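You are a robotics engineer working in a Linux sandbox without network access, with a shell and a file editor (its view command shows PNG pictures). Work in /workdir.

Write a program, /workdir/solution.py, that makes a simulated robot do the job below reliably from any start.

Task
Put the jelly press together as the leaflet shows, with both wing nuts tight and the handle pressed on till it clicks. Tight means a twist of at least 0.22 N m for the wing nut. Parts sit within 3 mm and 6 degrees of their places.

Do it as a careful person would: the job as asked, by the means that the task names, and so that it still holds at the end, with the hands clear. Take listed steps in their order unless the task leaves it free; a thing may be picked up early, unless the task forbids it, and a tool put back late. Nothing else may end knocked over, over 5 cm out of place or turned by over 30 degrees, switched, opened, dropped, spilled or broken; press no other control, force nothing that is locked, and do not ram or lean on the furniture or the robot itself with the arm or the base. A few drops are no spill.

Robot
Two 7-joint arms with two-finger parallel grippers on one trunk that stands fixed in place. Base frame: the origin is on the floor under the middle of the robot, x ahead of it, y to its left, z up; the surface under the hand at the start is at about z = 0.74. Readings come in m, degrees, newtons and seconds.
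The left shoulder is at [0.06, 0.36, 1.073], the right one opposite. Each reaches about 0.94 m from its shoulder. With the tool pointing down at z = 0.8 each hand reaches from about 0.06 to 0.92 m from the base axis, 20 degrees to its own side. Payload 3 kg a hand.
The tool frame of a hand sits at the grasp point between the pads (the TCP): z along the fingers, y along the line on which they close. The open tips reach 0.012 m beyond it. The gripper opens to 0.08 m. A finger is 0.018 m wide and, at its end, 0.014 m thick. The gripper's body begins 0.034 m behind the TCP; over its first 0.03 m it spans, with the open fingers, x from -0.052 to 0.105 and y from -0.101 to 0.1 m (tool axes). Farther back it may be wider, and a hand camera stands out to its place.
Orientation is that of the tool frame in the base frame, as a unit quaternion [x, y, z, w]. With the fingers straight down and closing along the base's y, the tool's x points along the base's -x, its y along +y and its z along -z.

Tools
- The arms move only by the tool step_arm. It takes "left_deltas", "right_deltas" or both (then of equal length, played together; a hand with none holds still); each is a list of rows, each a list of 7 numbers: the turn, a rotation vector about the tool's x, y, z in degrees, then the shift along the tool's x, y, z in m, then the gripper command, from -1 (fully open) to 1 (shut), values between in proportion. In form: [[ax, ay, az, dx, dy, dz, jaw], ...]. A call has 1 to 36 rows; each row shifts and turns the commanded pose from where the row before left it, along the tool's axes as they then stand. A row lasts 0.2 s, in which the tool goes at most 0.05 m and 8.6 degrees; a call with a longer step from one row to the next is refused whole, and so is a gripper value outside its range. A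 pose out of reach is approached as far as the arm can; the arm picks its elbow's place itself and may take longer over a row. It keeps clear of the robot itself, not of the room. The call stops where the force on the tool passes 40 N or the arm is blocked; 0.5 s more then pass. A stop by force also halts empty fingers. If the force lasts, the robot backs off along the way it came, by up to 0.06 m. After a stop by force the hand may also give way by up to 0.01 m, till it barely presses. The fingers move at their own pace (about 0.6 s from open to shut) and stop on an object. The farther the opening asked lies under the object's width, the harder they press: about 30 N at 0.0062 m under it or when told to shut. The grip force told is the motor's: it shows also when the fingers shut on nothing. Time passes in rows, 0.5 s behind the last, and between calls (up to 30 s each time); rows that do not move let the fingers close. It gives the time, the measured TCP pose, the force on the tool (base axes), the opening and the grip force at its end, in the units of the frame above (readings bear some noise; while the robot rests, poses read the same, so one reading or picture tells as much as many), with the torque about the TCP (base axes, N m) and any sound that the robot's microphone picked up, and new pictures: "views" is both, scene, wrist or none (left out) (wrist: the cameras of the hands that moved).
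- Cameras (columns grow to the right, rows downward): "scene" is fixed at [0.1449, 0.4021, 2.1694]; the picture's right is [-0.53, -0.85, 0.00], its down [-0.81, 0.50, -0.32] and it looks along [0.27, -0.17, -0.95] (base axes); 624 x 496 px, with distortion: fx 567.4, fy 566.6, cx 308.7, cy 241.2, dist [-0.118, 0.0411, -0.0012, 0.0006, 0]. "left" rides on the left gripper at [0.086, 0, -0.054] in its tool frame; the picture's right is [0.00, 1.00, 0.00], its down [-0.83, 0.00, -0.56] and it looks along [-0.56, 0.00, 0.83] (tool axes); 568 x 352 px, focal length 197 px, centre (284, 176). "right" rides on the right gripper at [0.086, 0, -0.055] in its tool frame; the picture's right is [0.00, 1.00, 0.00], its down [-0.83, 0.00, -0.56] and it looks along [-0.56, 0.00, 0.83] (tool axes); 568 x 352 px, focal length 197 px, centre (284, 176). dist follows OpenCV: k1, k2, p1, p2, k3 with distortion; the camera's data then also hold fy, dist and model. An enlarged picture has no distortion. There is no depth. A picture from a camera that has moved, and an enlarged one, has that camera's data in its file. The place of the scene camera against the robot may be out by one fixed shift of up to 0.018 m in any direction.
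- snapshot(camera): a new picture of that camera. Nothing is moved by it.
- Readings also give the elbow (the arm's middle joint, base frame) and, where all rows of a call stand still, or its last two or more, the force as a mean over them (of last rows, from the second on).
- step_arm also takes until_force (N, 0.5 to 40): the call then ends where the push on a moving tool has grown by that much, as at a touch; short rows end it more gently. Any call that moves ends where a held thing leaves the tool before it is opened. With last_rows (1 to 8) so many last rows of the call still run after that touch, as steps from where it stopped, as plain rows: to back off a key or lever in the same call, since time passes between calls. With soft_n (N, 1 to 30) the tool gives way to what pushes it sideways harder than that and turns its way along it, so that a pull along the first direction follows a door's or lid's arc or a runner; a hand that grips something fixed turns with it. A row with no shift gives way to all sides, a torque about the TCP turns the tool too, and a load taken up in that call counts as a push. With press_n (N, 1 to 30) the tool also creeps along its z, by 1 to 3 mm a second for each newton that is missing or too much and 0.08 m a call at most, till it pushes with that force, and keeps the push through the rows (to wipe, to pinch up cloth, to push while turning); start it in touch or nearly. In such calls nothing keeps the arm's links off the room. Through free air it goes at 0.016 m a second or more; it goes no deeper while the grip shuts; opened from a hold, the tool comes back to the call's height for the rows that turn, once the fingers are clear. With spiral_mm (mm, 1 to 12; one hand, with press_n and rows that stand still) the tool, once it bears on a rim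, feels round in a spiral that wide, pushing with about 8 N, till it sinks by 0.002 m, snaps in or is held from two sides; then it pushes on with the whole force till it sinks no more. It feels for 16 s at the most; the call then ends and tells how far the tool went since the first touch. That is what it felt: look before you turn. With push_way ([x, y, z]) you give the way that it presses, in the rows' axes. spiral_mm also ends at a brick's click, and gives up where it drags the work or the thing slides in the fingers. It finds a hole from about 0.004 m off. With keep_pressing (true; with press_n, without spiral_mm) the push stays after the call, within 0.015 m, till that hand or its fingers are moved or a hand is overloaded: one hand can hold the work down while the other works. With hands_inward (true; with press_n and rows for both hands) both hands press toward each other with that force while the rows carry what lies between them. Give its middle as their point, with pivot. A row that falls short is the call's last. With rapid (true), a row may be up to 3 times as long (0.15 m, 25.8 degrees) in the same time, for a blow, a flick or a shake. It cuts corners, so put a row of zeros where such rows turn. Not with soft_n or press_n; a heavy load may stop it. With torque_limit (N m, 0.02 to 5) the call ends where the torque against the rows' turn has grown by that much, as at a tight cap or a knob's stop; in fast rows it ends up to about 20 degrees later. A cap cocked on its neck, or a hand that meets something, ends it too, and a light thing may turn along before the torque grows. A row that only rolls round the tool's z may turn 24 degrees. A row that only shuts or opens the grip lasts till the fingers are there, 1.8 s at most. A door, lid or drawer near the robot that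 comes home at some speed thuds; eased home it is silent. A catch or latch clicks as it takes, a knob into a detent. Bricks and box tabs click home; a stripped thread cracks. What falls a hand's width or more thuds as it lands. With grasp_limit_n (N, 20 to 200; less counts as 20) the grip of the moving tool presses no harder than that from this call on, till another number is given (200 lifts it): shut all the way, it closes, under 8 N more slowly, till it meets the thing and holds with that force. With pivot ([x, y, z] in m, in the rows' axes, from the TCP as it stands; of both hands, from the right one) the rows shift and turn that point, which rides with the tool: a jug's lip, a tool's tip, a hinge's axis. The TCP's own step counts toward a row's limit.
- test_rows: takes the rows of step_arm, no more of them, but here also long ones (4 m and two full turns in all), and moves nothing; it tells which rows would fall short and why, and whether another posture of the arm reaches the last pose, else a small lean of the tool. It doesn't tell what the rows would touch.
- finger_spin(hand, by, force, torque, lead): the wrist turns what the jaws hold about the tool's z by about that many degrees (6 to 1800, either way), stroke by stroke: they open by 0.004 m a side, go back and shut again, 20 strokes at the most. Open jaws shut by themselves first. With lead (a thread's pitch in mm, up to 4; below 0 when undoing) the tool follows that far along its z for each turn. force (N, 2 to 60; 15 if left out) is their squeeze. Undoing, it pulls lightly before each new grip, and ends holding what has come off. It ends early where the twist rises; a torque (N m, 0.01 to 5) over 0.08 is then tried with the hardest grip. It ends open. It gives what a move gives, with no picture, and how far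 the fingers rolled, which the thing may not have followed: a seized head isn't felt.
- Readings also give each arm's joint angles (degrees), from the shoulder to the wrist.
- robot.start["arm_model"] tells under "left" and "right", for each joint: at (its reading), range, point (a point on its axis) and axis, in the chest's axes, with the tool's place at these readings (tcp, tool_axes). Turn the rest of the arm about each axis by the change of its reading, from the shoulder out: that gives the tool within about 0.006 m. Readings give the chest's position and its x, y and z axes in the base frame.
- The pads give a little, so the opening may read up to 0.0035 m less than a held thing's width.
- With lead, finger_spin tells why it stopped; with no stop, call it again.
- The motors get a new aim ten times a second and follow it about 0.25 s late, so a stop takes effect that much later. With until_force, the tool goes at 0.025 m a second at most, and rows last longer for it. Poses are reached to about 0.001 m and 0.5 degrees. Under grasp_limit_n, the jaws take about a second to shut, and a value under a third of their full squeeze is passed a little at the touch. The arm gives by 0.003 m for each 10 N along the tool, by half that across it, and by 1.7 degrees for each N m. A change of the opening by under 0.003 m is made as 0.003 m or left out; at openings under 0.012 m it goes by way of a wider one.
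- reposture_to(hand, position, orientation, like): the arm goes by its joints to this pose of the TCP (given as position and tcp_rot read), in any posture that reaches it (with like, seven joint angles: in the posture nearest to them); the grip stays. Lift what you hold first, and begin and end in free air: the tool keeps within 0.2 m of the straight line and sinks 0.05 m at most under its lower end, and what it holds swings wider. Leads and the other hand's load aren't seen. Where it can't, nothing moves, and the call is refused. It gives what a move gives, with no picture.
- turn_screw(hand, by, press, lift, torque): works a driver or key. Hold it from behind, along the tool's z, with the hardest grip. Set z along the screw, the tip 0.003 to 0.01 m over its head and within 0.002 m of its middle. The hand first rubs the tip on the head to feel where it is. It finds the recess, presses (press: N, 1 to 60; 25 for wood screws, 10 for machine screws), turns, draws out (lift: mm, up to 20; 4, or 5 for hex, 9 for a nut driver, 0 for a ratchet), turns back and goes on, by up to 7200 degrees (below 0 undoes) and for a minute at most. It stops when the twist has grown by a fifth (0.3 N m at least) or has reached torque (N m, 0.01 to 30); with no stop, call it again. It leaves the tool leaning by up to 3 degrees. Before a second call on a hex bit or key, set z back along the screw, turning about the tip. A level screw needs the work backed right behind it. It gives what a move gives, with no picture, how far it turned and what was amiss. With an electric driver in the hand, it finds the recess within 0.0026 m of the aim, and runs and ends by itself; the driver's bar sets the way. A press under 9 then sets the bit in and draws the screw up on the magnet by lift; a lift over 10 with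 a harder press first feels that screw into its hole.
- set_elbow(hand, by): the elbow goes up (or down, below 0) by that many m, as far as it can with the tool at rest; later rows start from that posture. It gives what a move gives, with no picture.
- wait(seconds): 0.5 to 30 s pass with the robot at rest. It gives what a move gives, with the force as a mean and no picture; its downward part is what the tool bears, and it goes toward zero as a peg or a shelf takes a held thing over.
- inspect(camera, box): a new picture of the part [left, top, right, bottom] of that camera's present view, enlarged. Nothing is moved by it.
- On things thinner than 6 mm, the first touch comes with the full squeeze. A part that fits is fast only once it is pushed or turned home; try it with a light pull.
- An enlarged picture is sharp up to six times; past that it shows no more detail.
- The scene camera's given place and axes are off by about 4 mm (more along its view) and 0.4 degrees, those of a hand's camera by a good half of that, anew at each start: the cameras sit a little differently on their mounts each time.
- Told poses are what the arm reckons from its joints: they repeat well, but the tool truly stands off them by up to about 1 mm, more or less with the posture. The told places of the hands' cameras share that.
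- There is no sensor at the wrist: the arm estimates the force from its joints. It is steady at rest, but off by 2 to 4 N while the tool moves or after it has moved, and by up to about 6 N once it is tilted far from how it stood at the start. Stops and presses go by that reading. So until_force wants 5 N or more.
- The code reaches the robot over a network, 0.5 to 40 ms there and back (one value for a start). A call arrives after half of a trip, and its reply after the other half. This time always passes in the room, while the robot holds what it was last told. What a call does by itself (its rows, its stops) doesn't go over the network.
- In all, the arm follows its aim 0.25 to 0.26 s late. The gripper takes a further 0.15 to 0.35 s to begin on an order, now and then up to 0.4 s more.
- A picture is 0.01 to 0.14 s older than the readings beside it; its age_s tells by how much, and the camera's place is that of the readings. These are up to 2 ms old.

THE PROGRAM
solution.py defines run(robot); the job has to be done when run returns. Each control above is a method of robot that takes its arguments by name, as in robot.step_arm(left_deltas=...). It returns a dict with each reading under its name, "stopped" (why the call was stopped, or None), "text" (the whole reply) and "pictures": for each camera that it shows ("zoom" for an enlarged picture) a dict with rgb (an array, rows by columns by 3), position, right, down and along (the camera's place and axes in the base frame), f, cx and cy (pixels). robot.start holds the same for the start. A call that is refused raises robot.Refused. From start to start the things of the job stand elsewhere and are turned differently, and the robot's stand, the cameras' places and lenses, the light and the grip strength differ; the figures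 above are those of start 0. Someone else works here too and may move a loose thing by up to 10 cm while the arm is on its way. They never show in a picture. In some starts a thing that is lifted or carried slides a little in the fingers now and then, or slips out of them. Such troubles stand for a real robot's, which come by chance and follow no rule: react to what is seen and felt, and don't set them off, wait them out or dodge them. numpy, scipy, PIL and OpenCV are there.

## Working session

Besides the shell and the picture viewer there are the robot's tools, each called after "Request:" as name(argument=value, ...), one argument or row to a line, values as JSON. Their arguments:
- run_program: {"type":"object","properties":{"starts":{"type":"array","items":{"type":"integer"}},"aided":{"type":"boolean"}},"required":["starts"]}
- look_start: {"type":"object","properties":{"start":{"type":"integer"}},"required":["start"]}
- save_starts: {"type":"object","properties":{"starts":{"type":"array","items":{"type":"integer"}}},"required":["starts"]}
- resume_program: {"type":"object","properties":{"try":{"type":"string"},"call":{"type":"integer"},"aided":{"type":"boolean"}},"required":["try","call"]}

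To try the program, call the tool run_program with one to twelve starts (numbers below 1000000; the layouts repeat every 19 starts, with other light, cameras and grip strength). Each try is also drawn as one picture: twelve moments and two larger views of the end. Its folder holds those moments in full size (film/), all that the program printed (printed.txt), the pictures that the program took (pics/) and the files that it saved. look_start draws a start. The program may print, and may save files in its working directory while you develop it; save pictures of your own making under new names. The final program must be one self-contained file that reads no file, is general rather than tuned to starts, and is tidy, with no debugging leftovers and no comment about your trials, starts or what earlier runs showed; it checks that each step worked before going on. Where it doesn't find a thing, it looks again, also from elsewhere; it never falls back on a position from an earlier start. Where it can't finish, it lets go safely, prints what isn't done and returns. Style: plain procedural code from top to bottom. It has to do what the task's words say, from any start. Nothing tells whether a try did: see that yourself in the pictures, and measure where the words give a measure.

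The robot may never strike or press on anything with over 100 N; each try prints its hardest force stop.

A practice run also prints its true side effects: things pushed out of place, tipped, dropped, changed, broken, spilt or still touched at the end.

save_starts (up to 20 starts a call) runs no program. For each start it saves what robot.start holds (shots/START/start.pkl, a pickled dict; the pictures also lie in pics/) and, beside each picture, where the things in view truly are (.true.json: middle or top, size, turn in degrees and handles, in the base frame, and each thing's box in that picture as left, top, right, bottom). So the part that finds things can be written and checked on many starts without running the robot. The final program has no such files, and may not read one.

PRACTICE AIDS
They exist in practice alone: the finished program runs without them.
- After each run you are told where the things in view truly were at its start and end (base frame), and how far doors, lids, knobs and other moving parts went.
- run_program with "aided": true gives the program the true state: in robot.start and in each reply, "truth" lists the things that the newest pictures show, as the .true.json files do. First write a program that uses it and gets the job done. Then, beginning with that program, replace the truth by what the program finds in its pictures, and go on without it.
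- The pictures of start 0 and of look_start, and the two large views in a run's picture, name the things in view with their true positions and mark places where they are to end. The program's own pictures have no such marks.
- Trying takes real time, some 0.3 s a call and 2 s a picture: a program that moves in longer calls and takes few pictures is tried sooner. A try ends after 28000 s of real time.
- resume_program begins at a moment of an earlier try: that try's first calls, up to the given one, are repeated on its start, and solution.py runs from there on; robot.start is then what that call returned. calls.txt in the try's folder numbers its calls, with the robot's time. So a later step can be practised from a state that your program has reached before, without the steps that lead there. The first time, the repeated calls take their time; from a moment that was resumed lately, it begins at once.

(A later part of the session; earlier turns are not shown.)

```bash
cd /workdir && ls && wc -l parts/*.py dev/*.py && cat build.py && cat parts/a_head.py parts/b_shapes.py
```

```text
build.py
dev
parts
pics
runs
shots
solution.py
start0
tmp
   136 parts/a_head.py
   109 parts/b_shapes.py
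    64 parts/c_arm.py
   137 parts/d_see.py
   155 parts/e_find.py
    99 parts/f_kinds.py
    95 parts/g_room.py
    92 parts/h_move.py
   147 parts/i_look.py
   108 parts/j_plan.py
   109 parts/k_work.py
    61 parts/l_steps.py
    48 dev/colours.py
    40 dev/colours2.py
    40 dev/devpart.py
    66 dev/explib.py
   126 dev/fitlib.py
    34 dev/lib.py
    30 dev/m_base.py
    42 dev/m_left.py
    36 dev/m_misc.py
    28 dev/m_pads.py
    28 dev/m_pads2.py
    18 dev/m_pads3.py
    38 dev/m_right.py
    20 dev/mkquick.py
    15 dev/quick.py
    17 dev/sheet.py
    12 dev/show.py
     9 dev/t1.py
     6 dev/t10.py
    17 dev/t2.py
    16 dev/t3.py
     9 dev/t4.py
    24 dev/t5.py
    12 dev/t6.py
     8 dev/t7.py
    53 dev/t8.py
     9 dev/t9.py
    29 dev/x_pan.py
    36 dev/x_survey.py
  2178 total
import glob,sys,re
src=''.join(open(f).read() for f in sorted(glob.glob('/workdir/parts/[a-z]_*.py')))
if len(sys.argv)>1 and sys.argv[1]=='final':
    src=''.join(l for l in src.splitlines(True) if '#DEV' not in l)
else:
    src+=open('/workdir/dev/devpart.py').read()
    for extra in sys.argv[1:]: src+=open(extra).read()
open('/workdir/solution.py','w').write(src); compile(src,'solution.py','exec'); print(len(src.splitlines()),'lines')
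"""Puts the jelly press together: cup, pan, staves, hoop, ram, beam, wing nuts, handle."""
import math
from types import SimpleNamespace

import cv2
import numpy as np
from scipy.spatial import ConvexHull
from scipy.spatial.transform import Rotation

MM = 0.001
TABLE = 0.74


# ---------------------------------------------------------------- poses (4 x 4 matrices)

def shift(x=0.0, y=0.0, z=0.0):
    pose = np.eye(4)
    pose[:3, 3] = x, y, z
    return pose


def turn(x=0.0, y=0.0, z=0.0):
    """A turn by a rotation vector in degrees."""
    pose = np.eye(4)
    pose[:3, :3] = cv2.Rodrigues(np.radians([x, y, z]))[0]
    return pose


def frame(position, axes):
    """The pose at a position whose axes are nearest to the columns given."""
    left, _, right = np.linalg.svd(axes)
    pose = shift(*position)
    pose[:3, :3] = left @ right
    return pose


def inverse(pose):
    result = np.eye(4)
    result[:3, :3] = pose[:3, :3].T
    result[:3, 3] = -pose[:3, :3].T @ pose[:3, 3]
    return result


def apply(pose, points):
    return np.asarray(points) @ pose[:3, :3].T + pose[:3, 3]


def carried(poses, points):
    """Where some points of a frame are at many poses of it."""
    return points @ poses[:, :3, :3].transpose(0, 2, 1) + poses[:, None, :3, 3]


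def to_pose(twist):
    """The pose of six numbers: shift in m, rotation vector in degrees."""
    return shift(*twist[:3]) @ turn(*twist[3:])


def to_twist(pose):
    return np.r_[pose[:3, 3], np.degrees(Rotation.from_matrix(pose[:3, :3]).as_rotvec())]


def apart(first, second):
    """Distance (m) and angle (degrees) between two poses."""
    twist = to_twist(inverse(first) @ second)
    return np.linalg.norm(twist[:3]), np.linalg.norm(twist[3:])


def heading(vector):
    return math.degrees(math.atan2(vector[1], vector[0]))


def tilt(pose):
    """How far the z axis of a pose leans from straight up, in degrees."""
    return math.degrees(math.acos(np.clip(pose[2, 2], -1, 1)))


# ---------------------------------------------------------------- shapes (sizes in mm)

def loft(rings, colour, pose=np.eye(4), hollow=False):
    """A solid through rings of equally many corners. A hollow one joins its last ring to its first."""
    rings = np.array(rings, float)
    count, corners = rings.shape[:2]
    index = np.arange(count * corners).reshape(count, corners)
    lower = index if hollow else index[:-1]
    upper = np.roll(index, -1, 0)[:len(lower)]
    lower_next, upper_next = np.roll(lower, -1, 1), np.roll(upper, -1, 1)
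    faces = [np.stack(face, -1).reshape(-1, 3) for face in ((lower, lower_next, upper_next), (lower, upper_next, upper))]
    if not hollow:
        fan = np.array([[0, k, k + 1] for k in range(1, corners - 1)])
        faces += [index[0][fan[:, ::-1]], index[-1][fan]]
    return apply(pose, rings.reshape(-1, 3) * MM), np.vstack(faces), colour


def circle(radius, x=0.0, y=0.0, sides=48):
    angles = (np.arange(sides) + 0.5) * 2 * np.pi / sides
    return np.c_[x + radius * np.cos(angles), y + radius * np.sin(angles)]


def ring_at(outline, z):
    return np.c_[outline, np.full(len(outline), z)]


def lathe(profile, colour, pose=np.eye(4), sides=48, hollow=False):
    """A round solid of (radius, height) pairs."""
    return loft([ring_at(circle(radius, sides=sides), z) for radius, z in profile], colour, pose, hollow)


def block(profile, colour, pose=np.eye(4), hollow=False):
    """A square-edged solid of (half length, half width, height) triples."""
    return loft([[(x, -y, z), (x, y, z), (-x, y, z), (-x, -y, z)] for x, y, z in profile], colour, pose, hollow)


def slab(discs, profile, colour, pose=np.eye(4)):
    """A plate round some (radius, x, y) discs, of (inset, height) pairs."""
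    def outline(inset):
        return np.vstack([circle(radius - inset, x, y, 40) for radius, x, y in discs])
    corners = ConvexHull(outline(0)).vertices
    return loft([ring_at(outline(inset)[corners], z) for inset, z in profile], colour, pose)


def mesh(*solids):
    """Joins solids, and lists the edges that can show in a picture with the faces on both their sides."""
    starts = np.cumsum([0] + [len(solid[0]) for solid in solids])
    points = np.vstack([solid[0] for solid in solids])
    faces = np.vstack([solid[1] + start for solid, start in zip(solids, starts)])
    colours = np.concatenate([np.broadcast_to(solid[2], len(solid[1])) for solid in solids])
    normals = np.cross(points[faces[:, 1]] - points[faces[:, 0]], points[faces[:, 2]] - points[faces[:, 0]])
    areas = np.linalg.norm(normals, axis=1) / 2
    normals /= 2 * areas[:, None] + 1e-18
    sides = np.sort(np.stack([faces, np.roll(faces, -1, 1)], -1).reshape(-1, 2), 1)
    order = np.lexsort(sides.T)
    edges, beside = sides[order[::2]], (order // 3).reshape(-1, 2)
    bend = np.sum(normals[beside[:, 0]] * normals[beside[:, 1]], 1)
    real = bend < 0.9999
    return SimpleNamespace(points=points, faces=faces, colours=colours, normals=normals, areas=areas,
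                           edges=edges[real], beside=beside[real], sharp=bend[real] < 0.85)


def base_shape():
    """Origin under the platform's middle, x along the posts, the cup's seat toward -y."""
    solids = [slab([(25, 95, 0), (25, -95, 0), (38, 0, -118), (72, 0, 0)], [(0, 0), (0, 9), (1, 10)], "green"),
              lathe([(31.8, 10), (31.8, 16), (29.5, 16), (27.5, 14), (27.5, 10)], "green", shift(y=-0.118), hollow=True),
              lathe([(40, 10), (40, 56)], "green", sides=24),
              lathe([(83, 56), (83, 62.5), (81.5, 64)], "green", sides=72)]
    for side in (-1, 1):
        post = shift(side * 0.095)
        solids += [lathe([(14, 10), (14, 20), (10, 24)], "green", post, 24),
                   lathe([(8, 24), (8, 198)], "steel", post, 24),
                   lathe([(3.9, 198), (3.9, 223), (2.9, 224)], "steel", post, 24)]
        solids += [lathe([(3, 64), (3, 72), (0.8, 75)], "steel", shift(side * x, y), 12)
                   for x, y in ((0.0171, -0.077), (0.0559, 0.0559))]
    return mesh(*solids)


def cup_shape():
    return mesh(lathe([(27, 0), (27, 42), (23.7, 42), (23.7, 3)], "cream", hollow=True), lathe([(26, 0.5), (26, 3)], "cream"),
                lathe([(27, 42), (27, 46), (23.7, 46), (23.7, 42)], "blue", hollow=True))


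def pan_shape():
    """The spout points to -y."""
    solids = [lathe([(75, 0), (75, 24), (72, 24), (72, 4)], "grey", sides=72, hollow=True),
              lathe([(73, 0.5), (73, 4)], "grey", sides=24),
              lathe([(61, 4), (61, 15), (60, 16), (53, 13.7)], "grey", sides=72),
              block([(11.7, 14.5, 0), (11.7, 14.5, 4)], "grey", shift(y=-0.0875))]
    solids += [block([(1.5, 14.5, 0), (1.5, 14.5, 22)], "grey", shift(x, -0.0875)) for x in (-0.0117, 0.0117)]
    solids += [block([(5.9, 9.9, 16), (4.3, 8.3, 14.4)], "grey", turn(z=angle) @ shift(0.047), hollow=True)
               for angle in range(0, 360, 45)]
    return mesh(*solids)


def stave_shape():
    """Origin on top of the tenon, x through the thickness."""
    return mesh(block([(3, 7, -11), (4, 8, -10), (4, 8, 0)], "wood"),
                block([(6.8, 14.5, 0), (6.8, 14.5, 64)], "wood"),
                block([(4, 14.5, 64), (4, 14.5, 81.2), (1.2, 11.7, 84)], "wood"))


def hoop_shape():
    profile = [(54.6, 0), (54.6, 16), (52.6, 16), (51.6, 15), (51.6, 1), (52.6, 0)]
    return mesh(lathe([(flat / math.cos(math.pi / 8), z) for flat, z in profile], "black", sides=8, hollow=True))


def ram_shape():
    return mesh(lathe([(39, 0), (39, 11), (38, 12)], "brown"), lathe([(12, 12), (12, 92)], "brown", sides=32),
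                lathe([(12, 92), (12, 95), (11, 96)], "steel", sides=32))


def beam_shape():
    """Origin on the underside, x along the beam."""
    def outline(inset):
        angles = np.radians(np.linspace(-87.6, 87.6, 13))
        half = np.vstack([np.c_[95 + (13 - inset) * np.cos(angles), (13 - inset) * np.sin(angles)], [0, 17 - inset]])
        return np.vstack([half, -half])
    return mesh(loft([ring_at(outline(0), 0), ring_at(outline(0), 15), ring_at(outline(1), 16)], "green"),
                *[lathe([(4.3, -0.05), (4.3, 16.05)], "green", shift(x), 24) for x in (-0.095, 0.095)],
                lathe([(14, 16), (14, 25.5), (13, 26.5)], "brass", sides=32),
                lathe([(6.35, -18), (6.35, 50.5), (7.5, 50.6), (7.5, 51.5)], "steel", sides=32),
                block([(4.5, 4.5, 51.5), (4.5, 4.5, 63.8), (3.3, 3.3, 65)], "steel"))


def nut_shape():
    """The wings lie along x."""
    wing = np.array([(6.8, 1.8), (15.1, 3.8), (20.7, 10.4), (20.8, 19.2), (17.9, 21.6), (11.9, 21.2), (6.9, 12.4)])
    return mesh(lathe([(9, 0), (9, 12.2), (8.3, 12.9), (4.35, 12.9), (4.35, 0)], "brass", sides=32, hollow=True),
                *[loft([ring_at(wing, -2.6), ring_at(wing, 2.6)], "brass", turn(z=angle) @ turn(x=90)) for angle in (0, 180)])


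def handle_shape():
    """The bar lies along x."""
    return mesh(lathe([(14, 0), (14, 25), (11, 28)], "red", sides=32),
                lathe([(4.9, -58), (6.4, -56.5), (6.4, 56.5), (4.9, 58)], "red", shift(z=0.02) @ turn(y=90), 24))


def board(x, y, corner, height):
    return slab([(corner, a * (x - corner), b * (y - corner)) for a in (-1, 1) for b in (-1, 1)], [(0, 0), (0, height)], "wood")


def rack_shape():
    return mesh(board(50.5, 118, 5.6, 18))


def rest_shape():
    return mesh(board(80, 28, 4, 4), *[block([(8, 28, 4), (8, 28, 30)], "wood", shift(x)) for x in (-0.06, 0.06)])


def leaflet_shape():
    """A tent card that faces -x, with the origin in the middle of its front edge."""
    return mesh(loft([[(142 * up, -210, 263 * up), (241 - 98 * up, -210, 263 * up), (241 - 98 * up, 210, 263 * up),
                       (142 * up, 210, 263 * up)] for up in np.linspace(0, 1, 9)], "paper"))


def hand_shape(width):
    """What of the hand its own camera sees, a little too large."""
    inner = width / 2 / MM
    finger = [[(x, inner + near, z), (x, inner + far, z), (-x, inner + far, z), (-x, inner + near, z)]
              for x, near, far, z in ((13, 9, 30, -36), (12, 8, 27, -24), (10, 4, 15, -7), (10, -0.7, 15, -6.5), (10, -0.7, 15, 12))]
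    return mesh(loft(finger, "hand"), loft(finger, "hand", turn(z=180)), block([(21, 101, -100), (21, 101, -32)], "hand"))


def pad_lines():
    """The edges of the open black pads that stand out against the fingers and the room."""
    lines = np.array([[(8.5, 41.5, 10.1), (8.5, 47, 10.1)], [(8.5, 49.2, 7), (8.5, 49.2, -4.2)],
                      [(-8.5, 42.3, -5.15), (-8.5, 46, -5.15)], [(7.5, 47.95, -5.15), (-7.5, 47.95, -5.15)]])
    return np.vstack([lines, lines * [1, -1, 1]]) * MM
```

```bash
cd /workdir && cat parts/c_arm.py parts/d_see.py parts/e_find.py
```

```text
# ---------------------------------------------------------------- the arms

DOWN = turn(y=180)


def make_arm(start, side):
    """The kinematic chain of one arm, in the base frame."""
    model = start["arm_model"][side]
    chest = shift(*start["chest position"])
    chest[:3, :3] = np.array(start["chest axes"]).T
    axes = np.array(model["axis"]) / np.linalg.norm(model["axis"], axis=1, keepdims=True)
    screws = np.zeros((7, 4, 4))
    screws[:, :3, :3] = np.cross(np.eye(3), axes[:, None])
    screws[:, :3, 3] = np.cross(model["point"], axes)
    limits = np.array(model["range"]) + [8, -8]
    limits[6] += [-5, 5]
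    limits[3, 0] = 40  # short of the stretched elbow
    limits[5, 0] = 8  # short of the stretched wrist
    sign = 1 if side == "left" else -1
    return SimpleNamespace(side=side, sign=sign, chest=chest, axes=axes, screws=screws, limits=limits,
                           points=np.array(model["point"]), zero=np.array(model["at"]),
                           tool=frame(model["tcp"], np.array(model["tool_axes"]).T), shoulder=apply(chest, model["point"][0]),
                           park=shift(0.33, 0.62 * sign, 1.15) @ turn(z=45 * sign) @ DOWN,
                           lens=None, mount=np.eye(4), calibrated=False, white=None,
                           jaw=-1.0, load=None, grasp=None, grip=None, span=None)


def chain(arm, angles):
    """Tool poses, joint places and joint axes for rows of joint angles."""
    link = np.tile(arm.chest, (len(angles), 1, 1))
    points, axes = [], []
    for k, screw in enumerate(arm.screws):
        points.append(link[:, :3, :3] @ arm.points[k] + link[:, :3, 3])
        axes.append(link[:, :3, :3] @ arm.axes[k])
        change = np.radians(angles[:, k] - arm.zero[k])[:, None, None]
        link = link @ (np.eye(4) + np.sin(change) * screw + (1 - np.cos(change)) * (screw @ screw))
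    return link @ arm.tool, np.stack(points, 1), np.stack(axes, 1)


def solve(arm, goals, seeds=None):
    """Joint angles with the elbow up that come nearest to some tool poses, and which of them get there."""
    if seeds is None:
        out = goals[:, :3, 3] - 0.2 * goals[:, :3, 2] - arm.shoulder
        swing = np.degrees(np.arctan2(out[:, 1], out[:, 0]))
        yaw = np.degrees(np.arctan2(-goals[:, 0, 1] - goals[:, 1, 0], goals[:, 1, 1] - goals[:, 0, 0]))
        seeds = np.tile([0.0, 15, 0, 110, 0, 65, 0], (len(goals), 1))
        seeds[:, 0] = -arm.sign * swing
        seeds[:, 6] = (arm.sign * (yaw - swing) + 225) % 360 - 225
    angles = np.array(seeds, float)
    for step in range(30):
        tools, points, axes = chain(arm, angles)
        spin = Rotation.from_matrix(goals[:, :3, :3] @ tools[:, :3, :3].transpose(0, 2, 1)).as_rotvec()
        error = np.c_[goals[:, :3, 3] - tools[:, :3, 3], 0.3 * spin][..., None]
        rates = np.concatenate([np.cross(axes, tools[:, None, :3, 3] - points), 0.3 * axes], 2)
        pull = np.zeros((len(goals), 7, 1))
        pull[:, 2, 0] = -np.radians(angles[:, 2]) * 0.5 * (step < 12)
        back = rates.transpose(0, 2, 1)
        change = pull + rates @ np.linalg.solve(back @ rates + 0.001 * np.eye(6), error - back @ pull)
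        change = np.degrees(change[..., 0])
        change /= np.maximum(1, np.abs(change).max(1, keepdims=True) / 20)
        angles = np.clip(angles + change, *arm.limits.T)
    return angles, (np.linalg.norm(error[..., 0], axis=1) < 0.001) & (np.abs(angles[:, 2]) < 50)


# ---------------------------------------------------------------- fitting shapes to pictures

def make_view(picture, mount, tool, width):
    camera = frame(picture["position"], np.c_[picture["right"], picture["down"], picture["along"]]) @ mount
    hand = hand_shape(width)
    return SimpleNamespace(rgb=picture["rgb"], smooth=cv2.GaussianBlur(picture["rgb"].astype(np.float32), (0, 0), 0.8),
                           camera=camera, eye=camera[:3, 3], focus=picture["f"], size=np.array(picture["rgb"].shape[1::-1]),
                           centre=np.array([picture["cx"], picture["cy"]]) - 0.5, hand=apply(tool, hand.points)[hand.faces])


def project(view, points):
    """Pixels of points, and their depths."""
    seen = (points - view.eye) @ view.camera[:3, :3]
    return seen[..., :2] / np.maximum(seen[..., 2:], 0.005) * view.focus + view.centre, seen[..., 2]


def in_picture(view, pixels, border=3):
    return ((pixels > border) & (pixels < view.size - 1 - border)).all(-1)


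def triangles(things):
    return np.vstack([apply(thing.pose, thing.shape.points)[thing.shape.faces] for thing in things] + [np.zeros((0, 3, 3))])


def hidden(view, points, cover):
    """Which points lie behind some of the triangles."""
    if not len(points):
        return np.zeros(0, bool)
    pixels, corners = project(view, points)[0], project(view, cover)[0]
    cover = cover[((corners.max(1) > pixels.min(0)) & (corners.min(1) < pixels.max(0))).all(1)] - view.eye
    weights = np.linalg.inv(cover[np.linalg.det(cover) < -1e-13]).astype(np.float32)
    rays = points - view.eye
    rays = (rays * (1 - 0.0004 / np.linalg.norm(rays, axis=1, keepdims=True))).astype(np.float32)
    a, b, c = (rays @ weights[:, :, k].T for k in range(3))
    return ((a > 0) & (b > 0) & (c > 0) & (a + b + c > 1)).any(1)


def points_along(view, lines, spacing):
    """Points on lines, some pixels apart in the picture, and the lines' normals there."""
    ends, depths = project(view, lines)
    good = (depths > 0.02).all(1)
    lines, ends = lines[good], ends[good]
    steps = ends[:, 1] - ends[:, 0]
    lengths = np.linalg.norm(steps, axis=1)
    marks = np.r_[0, np.cumsum(lengths)]
    places = np.arange(spacing / 2, marks[-1], spacing)
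    k = np.searchsorted(marks, places) - 1
    points = lines[k, 0] + (lines[k, 1] - lines[k, 0]) * ((places - marks[k]) / lengths[k])[:, None]
    good = in_picture(view, project(view, points)[0])
    return points[good], (steps[k, ::-1] * [1, -1] / lengths[k, None])[good]


def edge_points(view, shape, pose, cover, spacing=4):
    """Points on the outline and the creases of a shape that nothing hides."""
    corners = apply(pose, shape.points)
    facing = np.sum((apply(inverse(pose), view.eye) - shape.points[shape.faces[:, 0]]) * shape.normals, 1) > 0
    one, other = facing[shape.beside].T
    points, normals = points_along(view, corners[shape.edges[(one != other) | (one & shape.sharp)]], spacing)
    free = ~hidden(view, points, np.vstack([corners[shape.faces[facing]], view.hand, cover]))
    return points[free], normals[free]


def edges_across(view, pixels, normals, reach):
    """Offsets and strengths of the picture's edges along the normals."""
    offsets = np.arange(-reach - 1, reach + 1.01, 0.5)
    line = pixels[:, None] + offsets[:, None] * normals[:, None]
    profile = np.mean([cv2.remap(view.smooth, (line + aside * normals[:, None, ::-1] * [-1, 1]).astype(np.float32), None,
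                                 cv2.INTER_LINEAR, borderMode=cv2.BORDER_REPLICATE) for aside in (-1.5, 0, 1.5)], 0)
    slope = np.linalg.norm(profile[:, 2:] - profile[:, :-2], axis=2)
    before, here, after = slope[:, :-2], slope[:, 1:-1], slope[:, 2:]
    peak = (here > before) & (here >= after)
    offsets = offsets[2:-2] + 0.25 * (before - after) / np.minimum(before - 2 * here + after, -1e-6)
    return np.where(peak, offsets, 0), np.where(peak, np.clip((here - 2) / 15, 0, 1), 0)


def align(views, outline, pose, spread, blurs):
    """Moves a pose till the points that outline(view, pose) gives lie on edges of the pictures.

    spread: six columns of shifts and turns in the base axes by which it may be out.
    blurs: the reach in pixels, round by round. Gives the pose and the share of the points that found an edge."""
    first, moved, support = pose, np.zeros(6), 0.0
    for blur in blurs:
        rates, offsets, strengths = [], [], []
        for view in views:
            points, normals = outline(view, pose)
            if len(points) < 8:
                continue
            pixels, depths = project(view, points)
            slant = -np.sum(normals * (pixels - view.centre), 1)
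            gradient = np.c_[normals * view.focus, slant] / depths[:, None] @ view.camera[:3, :3].T
            rates.append(np.c_[gradient, np.radians(np.cross(points - pose[:3, 3], gradient))] @ spread)
            found = edges_across(view, pixels, normals, max(3, 3 * blur))
            offsets.append(found[0])
            strengths.append(found[1])
        if not rates:
            return first, 0.0
        rates, offsets, strengths, step = np.vstack(rates), np.vstack(offsets), np.vstack(strengths), np.zeros(6)
        for _ in range(8):
            votes = strengths * np.exp(-0.5 * ((offsets - (rates @ step)[:, None]) / blur) ** 2)
            total = votes.sum(1)
            weighted = rates.T * total / (total + 0.15) / (6 * blur ** 2)
            step = np.linalg.solve(weighted @ rates + np.eye(6), weighted @ ((votes * offsets).sum(1) / (total + 1e-9)) - moved)
        moved += step
        support = np.mean(total > 0.15)
        twist = spread @ moved
        pose = shift(*(first[:3, 3] + twist[:3])) @ turn(*twist[3:]) @ frame((0, 0, 0), first[:3, :3])
    return pose, support


def fit(views, shape, pose, cover, spread, error, pivot=None):
    """Fits a shape whose outline may be out by about error (m). The spread is in the axes of the pivot, if there is one."""
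    pivot = shift(*pose[:3, 3]) if pivot is None else pivot
    rigid = inverse(pivot) @ pose
    scale = max(view.focus / np.linalg.norm(pose[:3, 3] - view.eye) for view in views)
    blurs = np.geomspace(np.clip(error * scale, 2, 24), 1, 7)
    pivot, support = align(views, lambda view, at: edge_points(view, shape, at @ rigid, cover), pivot,
                           np.kron(np.eye(2), pivot[:3, :3]) * spread, [*blurs, 1])
    return pivot @ rigid, support


def camera_mount(view, tool):
    """How a hand's camera sits off its told place, from where it sees the open pads."""
    lines = apply(tool, pad_lines())
    points, normals = points_along(view, lines, 3)
    middles = apply(tool, np.sign(apply(inverse(tool), points)[:, 1:2]) * [0, 0.044, 0] + [0.002, 0, -0.001])
    outward = 3 * normals * np.sign(np.sum((project(view, points)[0] - project(view, middles)[0]) * normals, 1))[:, None]
    offsets = np.mgrid[-7:7.1:0.5, -7:7.1:0.5, -6:6.1:1.5].reshape(3, -1).T * MM
    pixels = project(view, points + (offsets @ view.camera[:3, :3].T)[:, None])[0]
    shade = np.log(view.smooth.mean(2) + 10)
    outside, inside = (cv2.remap(shade, np.float32(pixels + way * outward), None, cv2.INTER_LINEAR) for way in (1, -1))
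    rough = view.camera @ shift(*offsets[np.argmax((outside - inside).mean(1))])
    seen = apply(inverse(view.camera), lines)
    pose, support = align([view], lambda _, at: points_along(view, apply(at, seen), 2), rough,
                          np.diag([0.002] * 3 + [0.02] * 3), [2, 1.5, 1, 1])
    return inverse(pose) @ view.camera, support


# ---------------------------------------------------------------- finding things by their colours

# Logarithms against the table top's colour (red over green, blue over green, brightness): in shade, in light, scatter.
COLOURS = {"table": ((0.02, -0.07, -0.65), (-0.02, 0.03, 0.25), 0.03),
           "green": ((-0.30, -0.06, -1.20), (-0.50, -0.04, -0.55), 0.10),
           "grey": ((-0.05, 0.09, -1.00), (-0.04, 0.14, 0.15), 0.04),
           "paper": ((-0.04, 0.08, -0.05), (-0.04, 0.13, 0.40), 0.035),
           "blue": ((-0.40, 0.60, -0.70), (-0.09, 0.26, -0.40), 0.07),
           "wood": ((0.26, -0.38, -0.90), (0.11, -0.17, 0.10), 0.05),
           "black": ((0.02, -0.04, -1.90), (0.01, -0.04, -0.90), 0.07),
           "brown": ((0.30, -0.21, -1.30), (0.25, -0.14, -0.40), 0.05),
           "brass": ((0.24, -0.85, -1.20), (0.10, -0.42, -0.30), 0.08),
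           "red": ((0.85, 0.01, -0.80), (0.40, 0.00, -0.45), 0.08)}


def on_level(view, pixels, height):
    """Where the rays through some pixels meet a level plane."""
    rays = np.c_[(np.reshape(pixels, (-1, 2)) - view.centre) / view.focus, np.ones(np.size(pixels) // 2)] @ view.camera[:3, :3].T
    return view.eye + rays * (height - view.eye[2]) / np.minimum(rays[:, 2:], -0.05)


def table_colour(view):
    """The commonest colour of what lies ahead of the robot at the table's height."""
    grid = np.mgrid[0.45:0.8:0.01, -0.5:0.5:0.01].reshape(2, -1).T
    pixels = project(view, np.c_[grid, np.full(len(grid), TABLE)])[0]
    columns, rows = pixels[in_picture(view, pixels)].astype(int).T
    return np.median(view.smooth[rows, columns], 0)


def colour_odds(view, white):
    """For each colour, how likely each pixel shows it."""
    logs = np.log((view.rgb + np.float32(20)) / (white + 20))
    tones = np.dstack([logs[..., 0] - logs[..., 1], logs[..., 2] - logs[..., 1], logs.mean(2) / 4])
    odds = {}
    for name, (shade, light, scatter) in COLOURS.items():
        shade, light = np.float32([shade, light]) * np.float32([1, 1, 0.25])
        share = np.clip((tones - shade) @ (light - shade) / np.sum((light - shade) ** 2), 0, 1)
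        odds[name] = np.exp(-0.5 * np.sum((tones - shade - share[..., None] * (light - shade)) ** 2, 2) / scatter ** 2)
    total = sum(odds.values()) + 0.02
    return {name: odd / total for name, odd in odds.items()}


def table_outline(view):
    """Corners of the stretch of table top that a picture shows."""
    mask = cv2.morphologyEx(np.uint8(view.odds["table"] + view.odds["paper"] > 0.7), cv2.MORPH_OPEN, np.ones((7, 7)))
    patches = cv2.findContours(mask, cv2.RETR_EXTERNAL, cv2.CHAIN_APPROX_NONE)[0]
    corners = on_level(view, max(patches, key=cv2.contourArea), TABLE)[:, :2]
    near = corners[corners[:, 0] < 0.9]
    return np.vstack([near, near * [0, 1] + [1.1, 0]])


def paint(view, cover, values=None):
    """A picture of triangles with their values, the near ones on top."""
    canvas = np.zeros(view.size[::-1], np.uint8)
    pixels, depths = project(view, cover)
    shown = np.nonzero((np.linalg.det(cover - view.eye) < 0) & (depths > 0.005).all(1))[0]
    corners = np.round(pixels * 16).astype(np.int32)
    for k in shown[np.argsort(-depths[shown].mean(1))]:
        cv2.fillConvexPoly(canvas, corners[k], 1 if values is None else int(values[k]), cv2.LINE_8, 4)
    return canvas


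def patch_and_border(view, shape, pose, colour):
    """The pixels that a shape's colour should fill, and a band round them."""
    patch = paint(view, apply(pose, shape.points)[shape.faces], shape.colours == colour)
    return patch > 0, cv2.dilate(patch, np.ones((9, 9))) > patch


def likeness(view, shape, pose, colour, cover):
    """How much more of its colour the picture has on a shape than beside it, and the share of it that is in sight."""
    patch, border = patch_and_border(view, shape, pose, colour)
    if not patch.any():
        return 0.0, 0.0
    sight = in_picture(view, project(view, apply(pose, shape.points))[0]).mean()
    nearer = np.linalg.norm(cover.mean(1) - view.eye, axis=1) < np.linalg.norm(pose[:3, 3] - view.eye)
    free = paint(view, np.vstack([cover[nearer], view.hand])) == 0
    odds = view.odds[colour]
    inside, beside = (odds[mask & free].sum() / ((mask & free).sum() + 1) for mask in (patch, border))
    return inside - beside, sight * (patch & free).sum() / patch.sum()


def slide(view, odds, shape, colour, pose, reach):
    """Slides a shape over the table by up to reach pixels to where it matches its colour best. Gives score and pose."""
    patch, border = patch_and_border(view, shape, pose, colour)
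    if not patch.any():
        return 0.0, pose
    left, top, width, height = cv2.boundingRect(border.astype(np.uint8))
    kernel = np.float32(patch / patch.sum() - border / (border.sum() + 1))[top:top + height, left:left + width]
    window = np.pad(odds, reach, constant_values=0.3)[top:top + height + 2 * reach, left:left + width + 2 * reach]
    _, score, _, best = cv2.minMaxLoc(cv2.matchTemplate(window, kernel, cv2.TM_CCORR))
    middle = np.array([left + width / 2, top + height / 2])
    before, after = on_level(view, [middle, middle + best - reach], apply(pose, shape.points)[:, 2].mean())
    return score, shift(*(after - before)) @ pose


def guesses(view, odds, shape, kind):
    """Scores and poses of the ways in which a shape could lie on the table to give the patches of its colour."""
    mask = cv2.morphologyEx((odds > 0.4).astype(np.uint8), cv2.MORPH_CLOSE, np.ones((5, 5)))
    _, _, stats, centres = cv2.connectedComponentsWithStats(mask)
    keyed = shape.colours == kind.colour
    middle = np.average(shape.points[shape.faces[keyed]].mean(1), 0, shape.areas[keyed])
    found = []
    for blob in 1 + np.argsort(-stats[1:, cv2.CC_STAT_AREA])[:4]:
        for rest, yaws in kind.rests:
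            poses = [turn(z=yaw) @ rest for yaw in yaws]
            poses = [shift(*(on_level(view, centres[blob], TABLE + apply(pose, middle)[2])[0] - apply(pose, middle))) @ pose
                     for pose in poses]
            if 0 < patch_and_border(view, shape, poses[0], kind.colour)[0].sum() < 6 * stats[blob, cv2.CC_STAT_AREA]:
                reach = int(np.clip(stats[blob, 2:4].max() / 2, 6, 60))
                found += [slide(view, odds, shape, kind.colour, pose, reach) for pose in poses]
    found = sorted(found, key=lambda guess: -guess[0])[:8]
    for _ in range(2):
        found = [slide(view, odds, shape, kind.colour, pose, 15) for _, pose in found]
    return sorted(found, key=lambda guess: -guess[0])[:3]


def leaflet_guesses(views):
    """The poses at which the leaflet's front would have the most paper inside its rim and the least outside."""
    grid = np.mgrid[0.6:1.1:0.012, -0.6:0.7:0.015, -32:33:4].reshape(3, -1).T
    poses = np.tile(np.eye(4), (len(grid), 1, 1))
    poses[:, :3, :3] = Rotation.from_euler("z", grid[:, 2], degrees=True).as_matrix()
    poses[:, :3, 3] = ring_at(grid[:, :2], TABLE)
    scores = np.zeros(len(grid))
    for inset in (0.008, -0.008):
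        rim = [(y, inset) for y in np.linspace(-0.19, 0.19, 12)]
        rim += [(side * (0.21 - inset), up) for side in (-1, 1) for up in np.linspace(0.02, 0.2, 6)]
        points = carried(poses, np.array([(0.475 * up, y, 0.88 * max(up, 0)) for y, up in rim]))
        for view in views:
            columns, rows = np.clip(project(view, points)[0].round().astype(int), 0, view.size - 1).T
            scores += np.sign(inset) * cv2.blur(view.odds["paper"], (3, 3))[rows, columns].mean(0)
    return list(poses[np.argsort(-scores)[:4]])


def judge(views, shape, kind, pose, cover, errors=(0.006, 0.002)):
    """Fits a thing that rests near a pose. Its score adds up how well its edges and its colour match the pictures."""
    for error in errors:
        pose, support = fit(views, shape, pose, cover, [0.02, 0.02, *kind.play, 10], error)
    scores, sights = np.array([likeness(view, shape, pose, kind.colour, cover) for view in views]).T
    return pose, support + scores @ sights / (sights.sum() + 0.05)


def search(views, shape, kind, cover, outline, hunches=()):
    """The pose that fits the pictures best, on the table apart from the other things or near a hunch, and its score."""
    found = []
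    for view in views:
        room = np.zeros(view.size[::-1], np.uint8)
        corners, depths = project(view, ring_at(outline, TABLE))
        cv2.fillConvexPoly(room, cv2.convexHull(corners.astype(np.int32)), 1)
        odds = view.odds[kind.colour] * (room if (depths > 0.05).all() else 1)
        known = cv2.dilate(paint(view, np.vstack([cover, view.hand])), np.ones((5, 5)))
        found += guesses(view, np.float32(np.where(known, 0.3, odds)), shape, kind)
    poses = [*hunches] + [pose for _, pose in sorted(found, key=lambda guess: -guess[0])[:6]]
    return max([(None, 0.0)] + [judge(views, shape, kind, pose, cover) for pose in poses], key=lambda result: result[1])
```

```bash
cd /workdir && cat parts/f_kinds.py parts/g_room.py parts/h_move.py
```

```text
# ---------------------------------------------------------------- the kinds of things, and how to hold them

X, Y, Z = np.eye(3)


def leans(most, least=0):
    return [lean for lean in range(-most, most + 1, 15) if abs(lean) >= least]


def pinches(point, up, closing, width, cover, angles, gap=6, cost=0, lying=0, final=True, nudge=(0, 0, 0)):
    """Grasps of a point (mm) from the side called up, leaning by some angles about the line on which the fingers close.

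    The fingers' ends pass the point by cover, and stand off by gap a side before they shut.
    lying: what the grasp costs more unless the thing is upright. final: whether it will do for fitting the thing.
    nudge: a way in which the fingers slide till their edges bear on the thing."""
    grasps = []
    for lean in angles:
        behind = 12 * math.cos(math.radians(lean)) + 9 * abs(math.sin(math.radians(lean))) - cover
        pose = frame((point + behind * up) * MM, np.c_[np.cross(up, closing), closing, -up]) @ turn(y=lean)
        grasps.append(SimpleNamespace(pose=pose, width=width * MM, opening=(width + 2 * gap) * MM, cost=cost + (lean / 40) ** 2,
                                      lying=lying, final=final, nudge=np.array(nudge)))
    return grasps


def pan_grasps():
    """By the spout, with the fingers' edges against the wall, which keeps the heavy pan from drooping."""
    grasps = []
    for lean in leans(30):
        out = 73.8 + 9 * math.cos(math.radians(lean)) + 12 * abs(math.sin(math.radians(lean)))
        for way in (X, -X):
            grasps += pinches((0, -out, 12), Z, way, 26.4, 8, [lean], cost=abs(lean) / 8, nudge=Y)
    return grasps


def beam_grasps():
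    """By the square head or the boss. By the spindle's foot or beside the boss only to bring it nearer."""
    grasps = pinches((0, 0, 58), Z, X, 9, 5.5, leans(75), lying=20) + pinches((0, 0, 58), Z, Y, 9, 5.5, leans(45), cost=2, lying=20)
    grasps += pinches((0, 0, 22), Z, X, 28, 5.5, leans(90, 30), cost=1, nudge=-Z / 2)
    grasps += pinches((0, 0, -9), -Z, X, 12.7, 6, leans(90, 45), cost=2, final=False)
    return grasps + [grasp for x in (-28, 28) for way in (Z, -Z)
                     for grasp in pinches((x, 0, 8), Y, way, 16, 8, leans(30), cost=4, final=False)]


def nut_grasps():
    """By the wing tips from the top. A lying one by the wing tips or end to end."""
    grasps = pinches((0, 0, 15), Z, X, 41.6, 5, [0])
    for side in (Y, -Y):
        grasps += pinches((0, 0, 15), side, X, 41.6, 7, (-50, -40, -25, 0, 25, 40, 50), cost=1, final=False)
        grasps += pinches((0, 0, 8), side, Z, 16, 6.5, leans(45), gap=9, cost=4, final=False)
    return grasps


def handle_grasps():
    """By the hub. By the bar only to bring it nearer."""
    grasps = []
    for angle in (0, -25, 25):
        grasps += pinches((0, 0, 18), Z, apply(turn(z=angle), Y), 28, 10, leans(45), cost=abs(angle) / 15)
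        for way in (Y, -Y):
            grasps += pinches((44, 0, 20), *apply(turn(x=angle), [Z, way]), 12.8, 7, leans(45), gap=8, cost=2, final=False)
    return grasps


def make_kind(name, shape, colour, rests, grasps=(), twins=2, fit=(0, 0, 0), play=(0.0005, 0.1, 0.1)):
    """rests: how it can lie, and at which turns to look for it. twins: in how many turns about its z it looks alike.

    fit: how far (mm) over its seat it begins to go in, is let go, and is held for a look.
    play: how far its height and its tilts may be off those of a rest."""
    return SimpleNamespace(name=name, shape=shape, colour=colour, rests=rests, grasps=grasps, play=play, fit=np.array(fit) * MM,
                           twins=np.array([turn(z=360 * k / twins) for k in range(twins)]))


def make_kinds():
    level, half, whole = np.eye(4), range(0, 180, 10), range(0, 360, 10)

    def aside(height, angle=90):
        return shift(z=height * MM) @ turn(x=angle)

    kinds = [make_kind("leaflet", leaflet_shape(), "paper", []),
             make_kind("base", base_shape(), "green", [(level, whole)]),
             make_kind("rack", rack_shape(), "wood", [(level, half)]),
             make_kind("rest", rest_shape(), "wood", [(level, half)]),
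             make_kind("cup", cup_shape(), "blue", [(level, [0]), (aside(27), whole)],
                       pinches((0, 0, 36), Z, X, 54, 10, leans(90)), 24, (6, 0, 30)),
             make_kind("pan", pan_shape(), "grey", [(level, whole)], pan_grasps(), 1, (11, 9, 25)),
             make_kind("stave", stave_shape(), "wood", [(shift(z=0.0068) @ turn(y=90), whole), (aside(14.5), whole)],
                       pinches((0, 0, 75), Z, X, 8, 7, leans(90), gap=5)
                       + pinches((0, 0, 75), Z, Y, 29, 7, leans(90), gap=5, cost=0.5), 2, (11, 0, 25)),
             make_kind("hoop", hoop_shape(), "black", [(level, range(0, 45, 9))],
                       [grasp for way in (X, -X) for grasp in pinches((53.1, 0, 13), Z, way, 3, 3.5, leans(45), gap=4)], 8, (20, 12, 35)),
             make_kind("ram", ram_shape(), "brown", [(level, [0]), (aside(37, 108), whole)],
                       pinches((0, 0, 88), Z, X, 24, 9, leans(90)), 24, (84, 0, 100)),
             make_kind("beam", beam_shape(), "green",
                       [(aside(17), whole), (shift(z=0.018), half), (shift(z=0.030), half), (shift(z=0.019) @ turn(y=10), whole)],
                       beam_grasps(), 2, (26, 0, 40), (0.004, 5, 5)),
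             make_kind("nut", nut_shape(), "brass", [(level, half), (aside(9), whole)], nut_grasps(), 2, (10, 0, 25)),
             make_kind("handle", handle_shape(), "red", [(level, half)], handle_grasps(), 2, (14, 0, 30))]
    return {kind.name: kind for kind in kinds}


# ---------------------------------------------------------------- keeping clear of things

CELL = 0.002
MAP_CORNER = np.array([-0.1, -1.0])


def box_points(low, high, spacing):
    """Points all over the faces of a box (mm)."""
    lines = [np.linspace(a, b, math.ceil((b - a) / spacing) + 1) for a, b in zip(low, high)]
    points = np.stack(np.meshgrid(*lines), -1).reshape(-1, 3)
    return points[((points == low) | (points == high)).any(1)] * MM


BODY = np.vstack([box_points(low, high, 14) for low, high in (
    ((-23, -102, -62), (23, 102, -34)), ((-33, -102, -105), (33, 102, -62)), ((-53, -14, -85), (-23, 14, -47)),
    ((75, -13, -78), (111, 13, -45)), ((33, -13, -115), (100, 13, -65)), ((-48, -48, -200), (48, 48, -105)))])


def finger_points(opening):
    inner = opening / 2 / MM
    points = np.vstack([box_points((-x, inner + near, back), (x, inner + far, front), 6)
                        for x, near, far, back, front in ((9.5, 0, 14.5, -7, 12), (11, 2, 21, -18, -7), (13, 6, 28, -34, -18))])
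    return np.vstack([points, points * [1, -1, 1]])


def height_maps(job, without=None):
    """How high the table, the things on it and the arms' feet reach, with all of them widened by some mm."""
    heights = np.full((1000, 750), TABLE, np.float32)
    cover = triangles([thing for thing in job.things if thing is not without and thing.found])
    corners = np.round((cover[..., :2] - MAP_CORNER) / CELL * 16).astype(np.int32)
    tops = cover[..., 2].max(1)
    for k in np.argsort(tops):
        cv2.fillConvexPoly(heights, corners[k], float(tops[k]), cv2.LINE_8, 4)
    for arm in job.arms:
        cv2.circle(heights, ((arm.shoulder[:2] - MAP_CORNER) / CELL).astype(int).tolist(), 45, 1.2, -1)
    maps = {}
    for before, margin in zip((0, 2, 4, 6, 20, 40), (2, 4, 6, 20, 40, 64)):
        size = margin - before + 1
        heights = maps[margin] = cv2.dilate(heights, cv2.getStructuringElement(cv2.MORPH_ELLIPSE, (size, size)))
    return maps


def headroom(heights, points):
    """How far the lowest of each row of points is over a height map."""
    cells = np.clip(np.round((points[..., :2] - MAP_CORNER) / CELL).astype(int), 0, np.array(heights.shape[::-1]) - 1)
    return (points[..., 2] - heights[cells[..., 1], cells[..., 0]]).min(-1)


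def arm_room(maps, arm, angles):
    """How far the wrist and the forearm are over everything."""
    tools, joints, _ = chain(arm, angles)
    shares = np.linspace(0, 1, 6)[:, None]
    forearm = joints[:, None, 5] * (1 - shares) + joints[:, None, 3] * shares
    return headroom(maps[64], np.concatenate([forearm, carried(tools, np.array([[0, 0, -0.2]]))], 1)) - 0.07


def bulk(arm):
    """Points on the hand and on what it holds, in the tool frame."""
    points = [BODY, finger_points(0.04 * (1 - arm.jaw))]
    if arm.load:
        corners = arm.load.kind.shape.points / MM
        points.append(apply(arm.grip, box_points(corners.min(0), corners.max(0), 20)))
    return np.vstack(points)


def raised(pose, points, level):
    """A pose lifted till all its points are over a level."""
    return shift(z=max(0, level - apply(pose, points)[:, 2].min())) @ pose


def route(job, arm, goal):
    """The joint angles of stops on a way through free air, from straight over the hand to straight over a goal."""
    maps, points, here = height_maps(job, arm.load), bulk(arm), tool_pose(job, arm)
    levels = np.arange(0.86, 1.11, 0.03)
    seeds = job.now[arm.side + "_joint angles"], solve(arm, goal[None])[0][0]
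    ends = []
    for pose, seed in zip((here, goal), seeds):
        angles, reached = solve(arm, np.array([raised(pose, points, level) for level in levels]), [seed] * len(levels))
        ends.append(angles[reached])
    pairs = sorted(np.ndindex(len(ends[0]), len(ends[1])), key=lambda pair: sum(pair) + max(pair))
    for detour in (False, True):
        for first, last in pairs:
            stops = [ends[0][first], (ends[0][first] + ends[1][last]) / 2, ends[1][last]]
            if detour:
                middle = raised(chain(arm, stops[1][None])[0][0], points, 1.1)
                out = middle[:2, 3] - arm.shoulder[:2]
                middle[:2, 3] = arm.shoulder[:2] + 0.5 * out / np.linalg.norm(out)
                stops[1] = solve(arm, middle[None], stops[1][None])[0][0]
            path = np.vstack([np.linspace(a, b, 2 + int(np.abs(a - b).max() / 2)) for a, b in zip(stops, stops[1:])])
            swept = carried(chain(arm, path)[0], points)
            if swept[..., 2].min() > 0.85 and min(headroom(maps[20], swept).min(), arm_room(maps, arm, path).min()) > 0.015:
                return stops if detour or np.abs(stops[0] - stops[2])[:6].max() > 45 else stops[::2]
    raise Setback(f"the {arm.side} arm has no free way")


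# ---------------------------------------------------------------- moving

class Setback(Exception):
    """Something didn't work and has to be looked at again."""


def tool_pose(job, arm):
    return frame(job.now[arm.side + "_position"], Rotation.from_quat(job.now[arm.side + "_tcp_rot"]).as_matrix())


def opening(job, arm):
    return job.now[arm.side + "_width"]


def command(job, arm, control, **arguments):
    """Calls a control that moves an arm, and keeps track of what its hand holds."""
    try:
        job.now.update(control(**arguments))
    except job.robot.Refused as refusal:
        raise Setback(f"a move was refused: {refusal}")
    trace(job, arm, control, arguments)  #DEV
    if arm.load:
        arm.load.pose = tool_pose(job, arm) @ arm.grip
        if opening(job, arm) < max(arm.span - 0.005, arm.span * 0.4):
            name, arm.load.found, arm.load = arm.load.kind.name, False, None
            raise Setback(f"the {name} slipped out of the fingers")
    return job.now["stopped"]


def play(job, arm, rows, **options):
    return command(job, arm, job.robot.step_arm, **{arm.side + "_deltas": rows}, views="none", **options)


def slide_to(job, arm, goal, step=0.03, **options):
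    """Moves the tool straight to a pose. Gives the reason if it was stopped."""
    here = tool_pose(job, arm)
    way = to_twist(inverse(here) @ goal)
    count = min(36, math.ceil(max(np.linalg.norm(way[:3]) / step, np.linalg.norm(way[3:]) / 7, 1)))
    rows = [[*way[3:] / count, *apply(turn(*-way[3:] * k / count), way[:3] / count), arm.jaw] for k in range(count)]
    return play(job, arm, np.array(rows).tolist(), **options)


def go_to(job, arm, goal, step=0.03):
    if slide_to(job, arm, goal, step) or apart(tool_pose(job, arm), goal)[0] > 0.008:
        raise Setback(f"the {arm.side} arm didn't get through")


def rise(job, arm, height):
    go_to(job, arm, shift(z=height) @ tool_pose(job, arm), 0.02)


def settle(job, arm, goal, within=0.0005):
    """Comes down to a pose exactly. The joints stick in small moves, so each correction goes by way of a lift."""
    for attempt in range(4):
        if attempt:
            go_to(job, arm, shift(z=0.01) @ goal)
        go_to(job, arm, goal, 0.01)
        if np.linalg.norm((tool_pose(job, arm) - goal)[:2, 3]) < within:
            return


def set_jaws(job, arm, width):
    arm.jaw = float(np.clip(1 - width / 0.04, -1, 1))
    play(job, arm, [[0, 0, 0, 0, 0, 0, arm.jaw]])


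def swing_to(job, arm, angles):
    pose = chain(arm, angles[None])[0][0]
    if command(job, arm, job.robot.reposture_to, hand=arm.side, position=pose[:3, 3].tolist(), like=angles.tolist(),
               orientation=Rotation.from_matrix(pose[:3, :3]).as_quat().tolist()):
        raise Setback(f"the {arm.side} arm was stopped on its way")


def travel(job, arm, goal, down=True):
    """Goes up, across and down to a pose, with the other arm out of the way."""
    for other in job.arms:
        if other is not arm and apart(tool_pose(job, other), other.park)[0] > 0.03:
            travel_alone(job, other, other.park, True)
    travel_alone(job, arm, goal, down)


def travel_alone(job, arm, goal, down):
    first, *stops = route(job, arm, goal)
    height = chain(arm, first[None])[0][0, 2, 3] - tool_pose(job, arm)[2, 3]
    if height > 0.004:
        rise(job, arm, height)
    for angles in stops:
        swing_to(job, arm, angles)
    if down and apart(tool_pose(job, arm), goal)[0] > 0.004:
        go_to(job, arm, goal)
```

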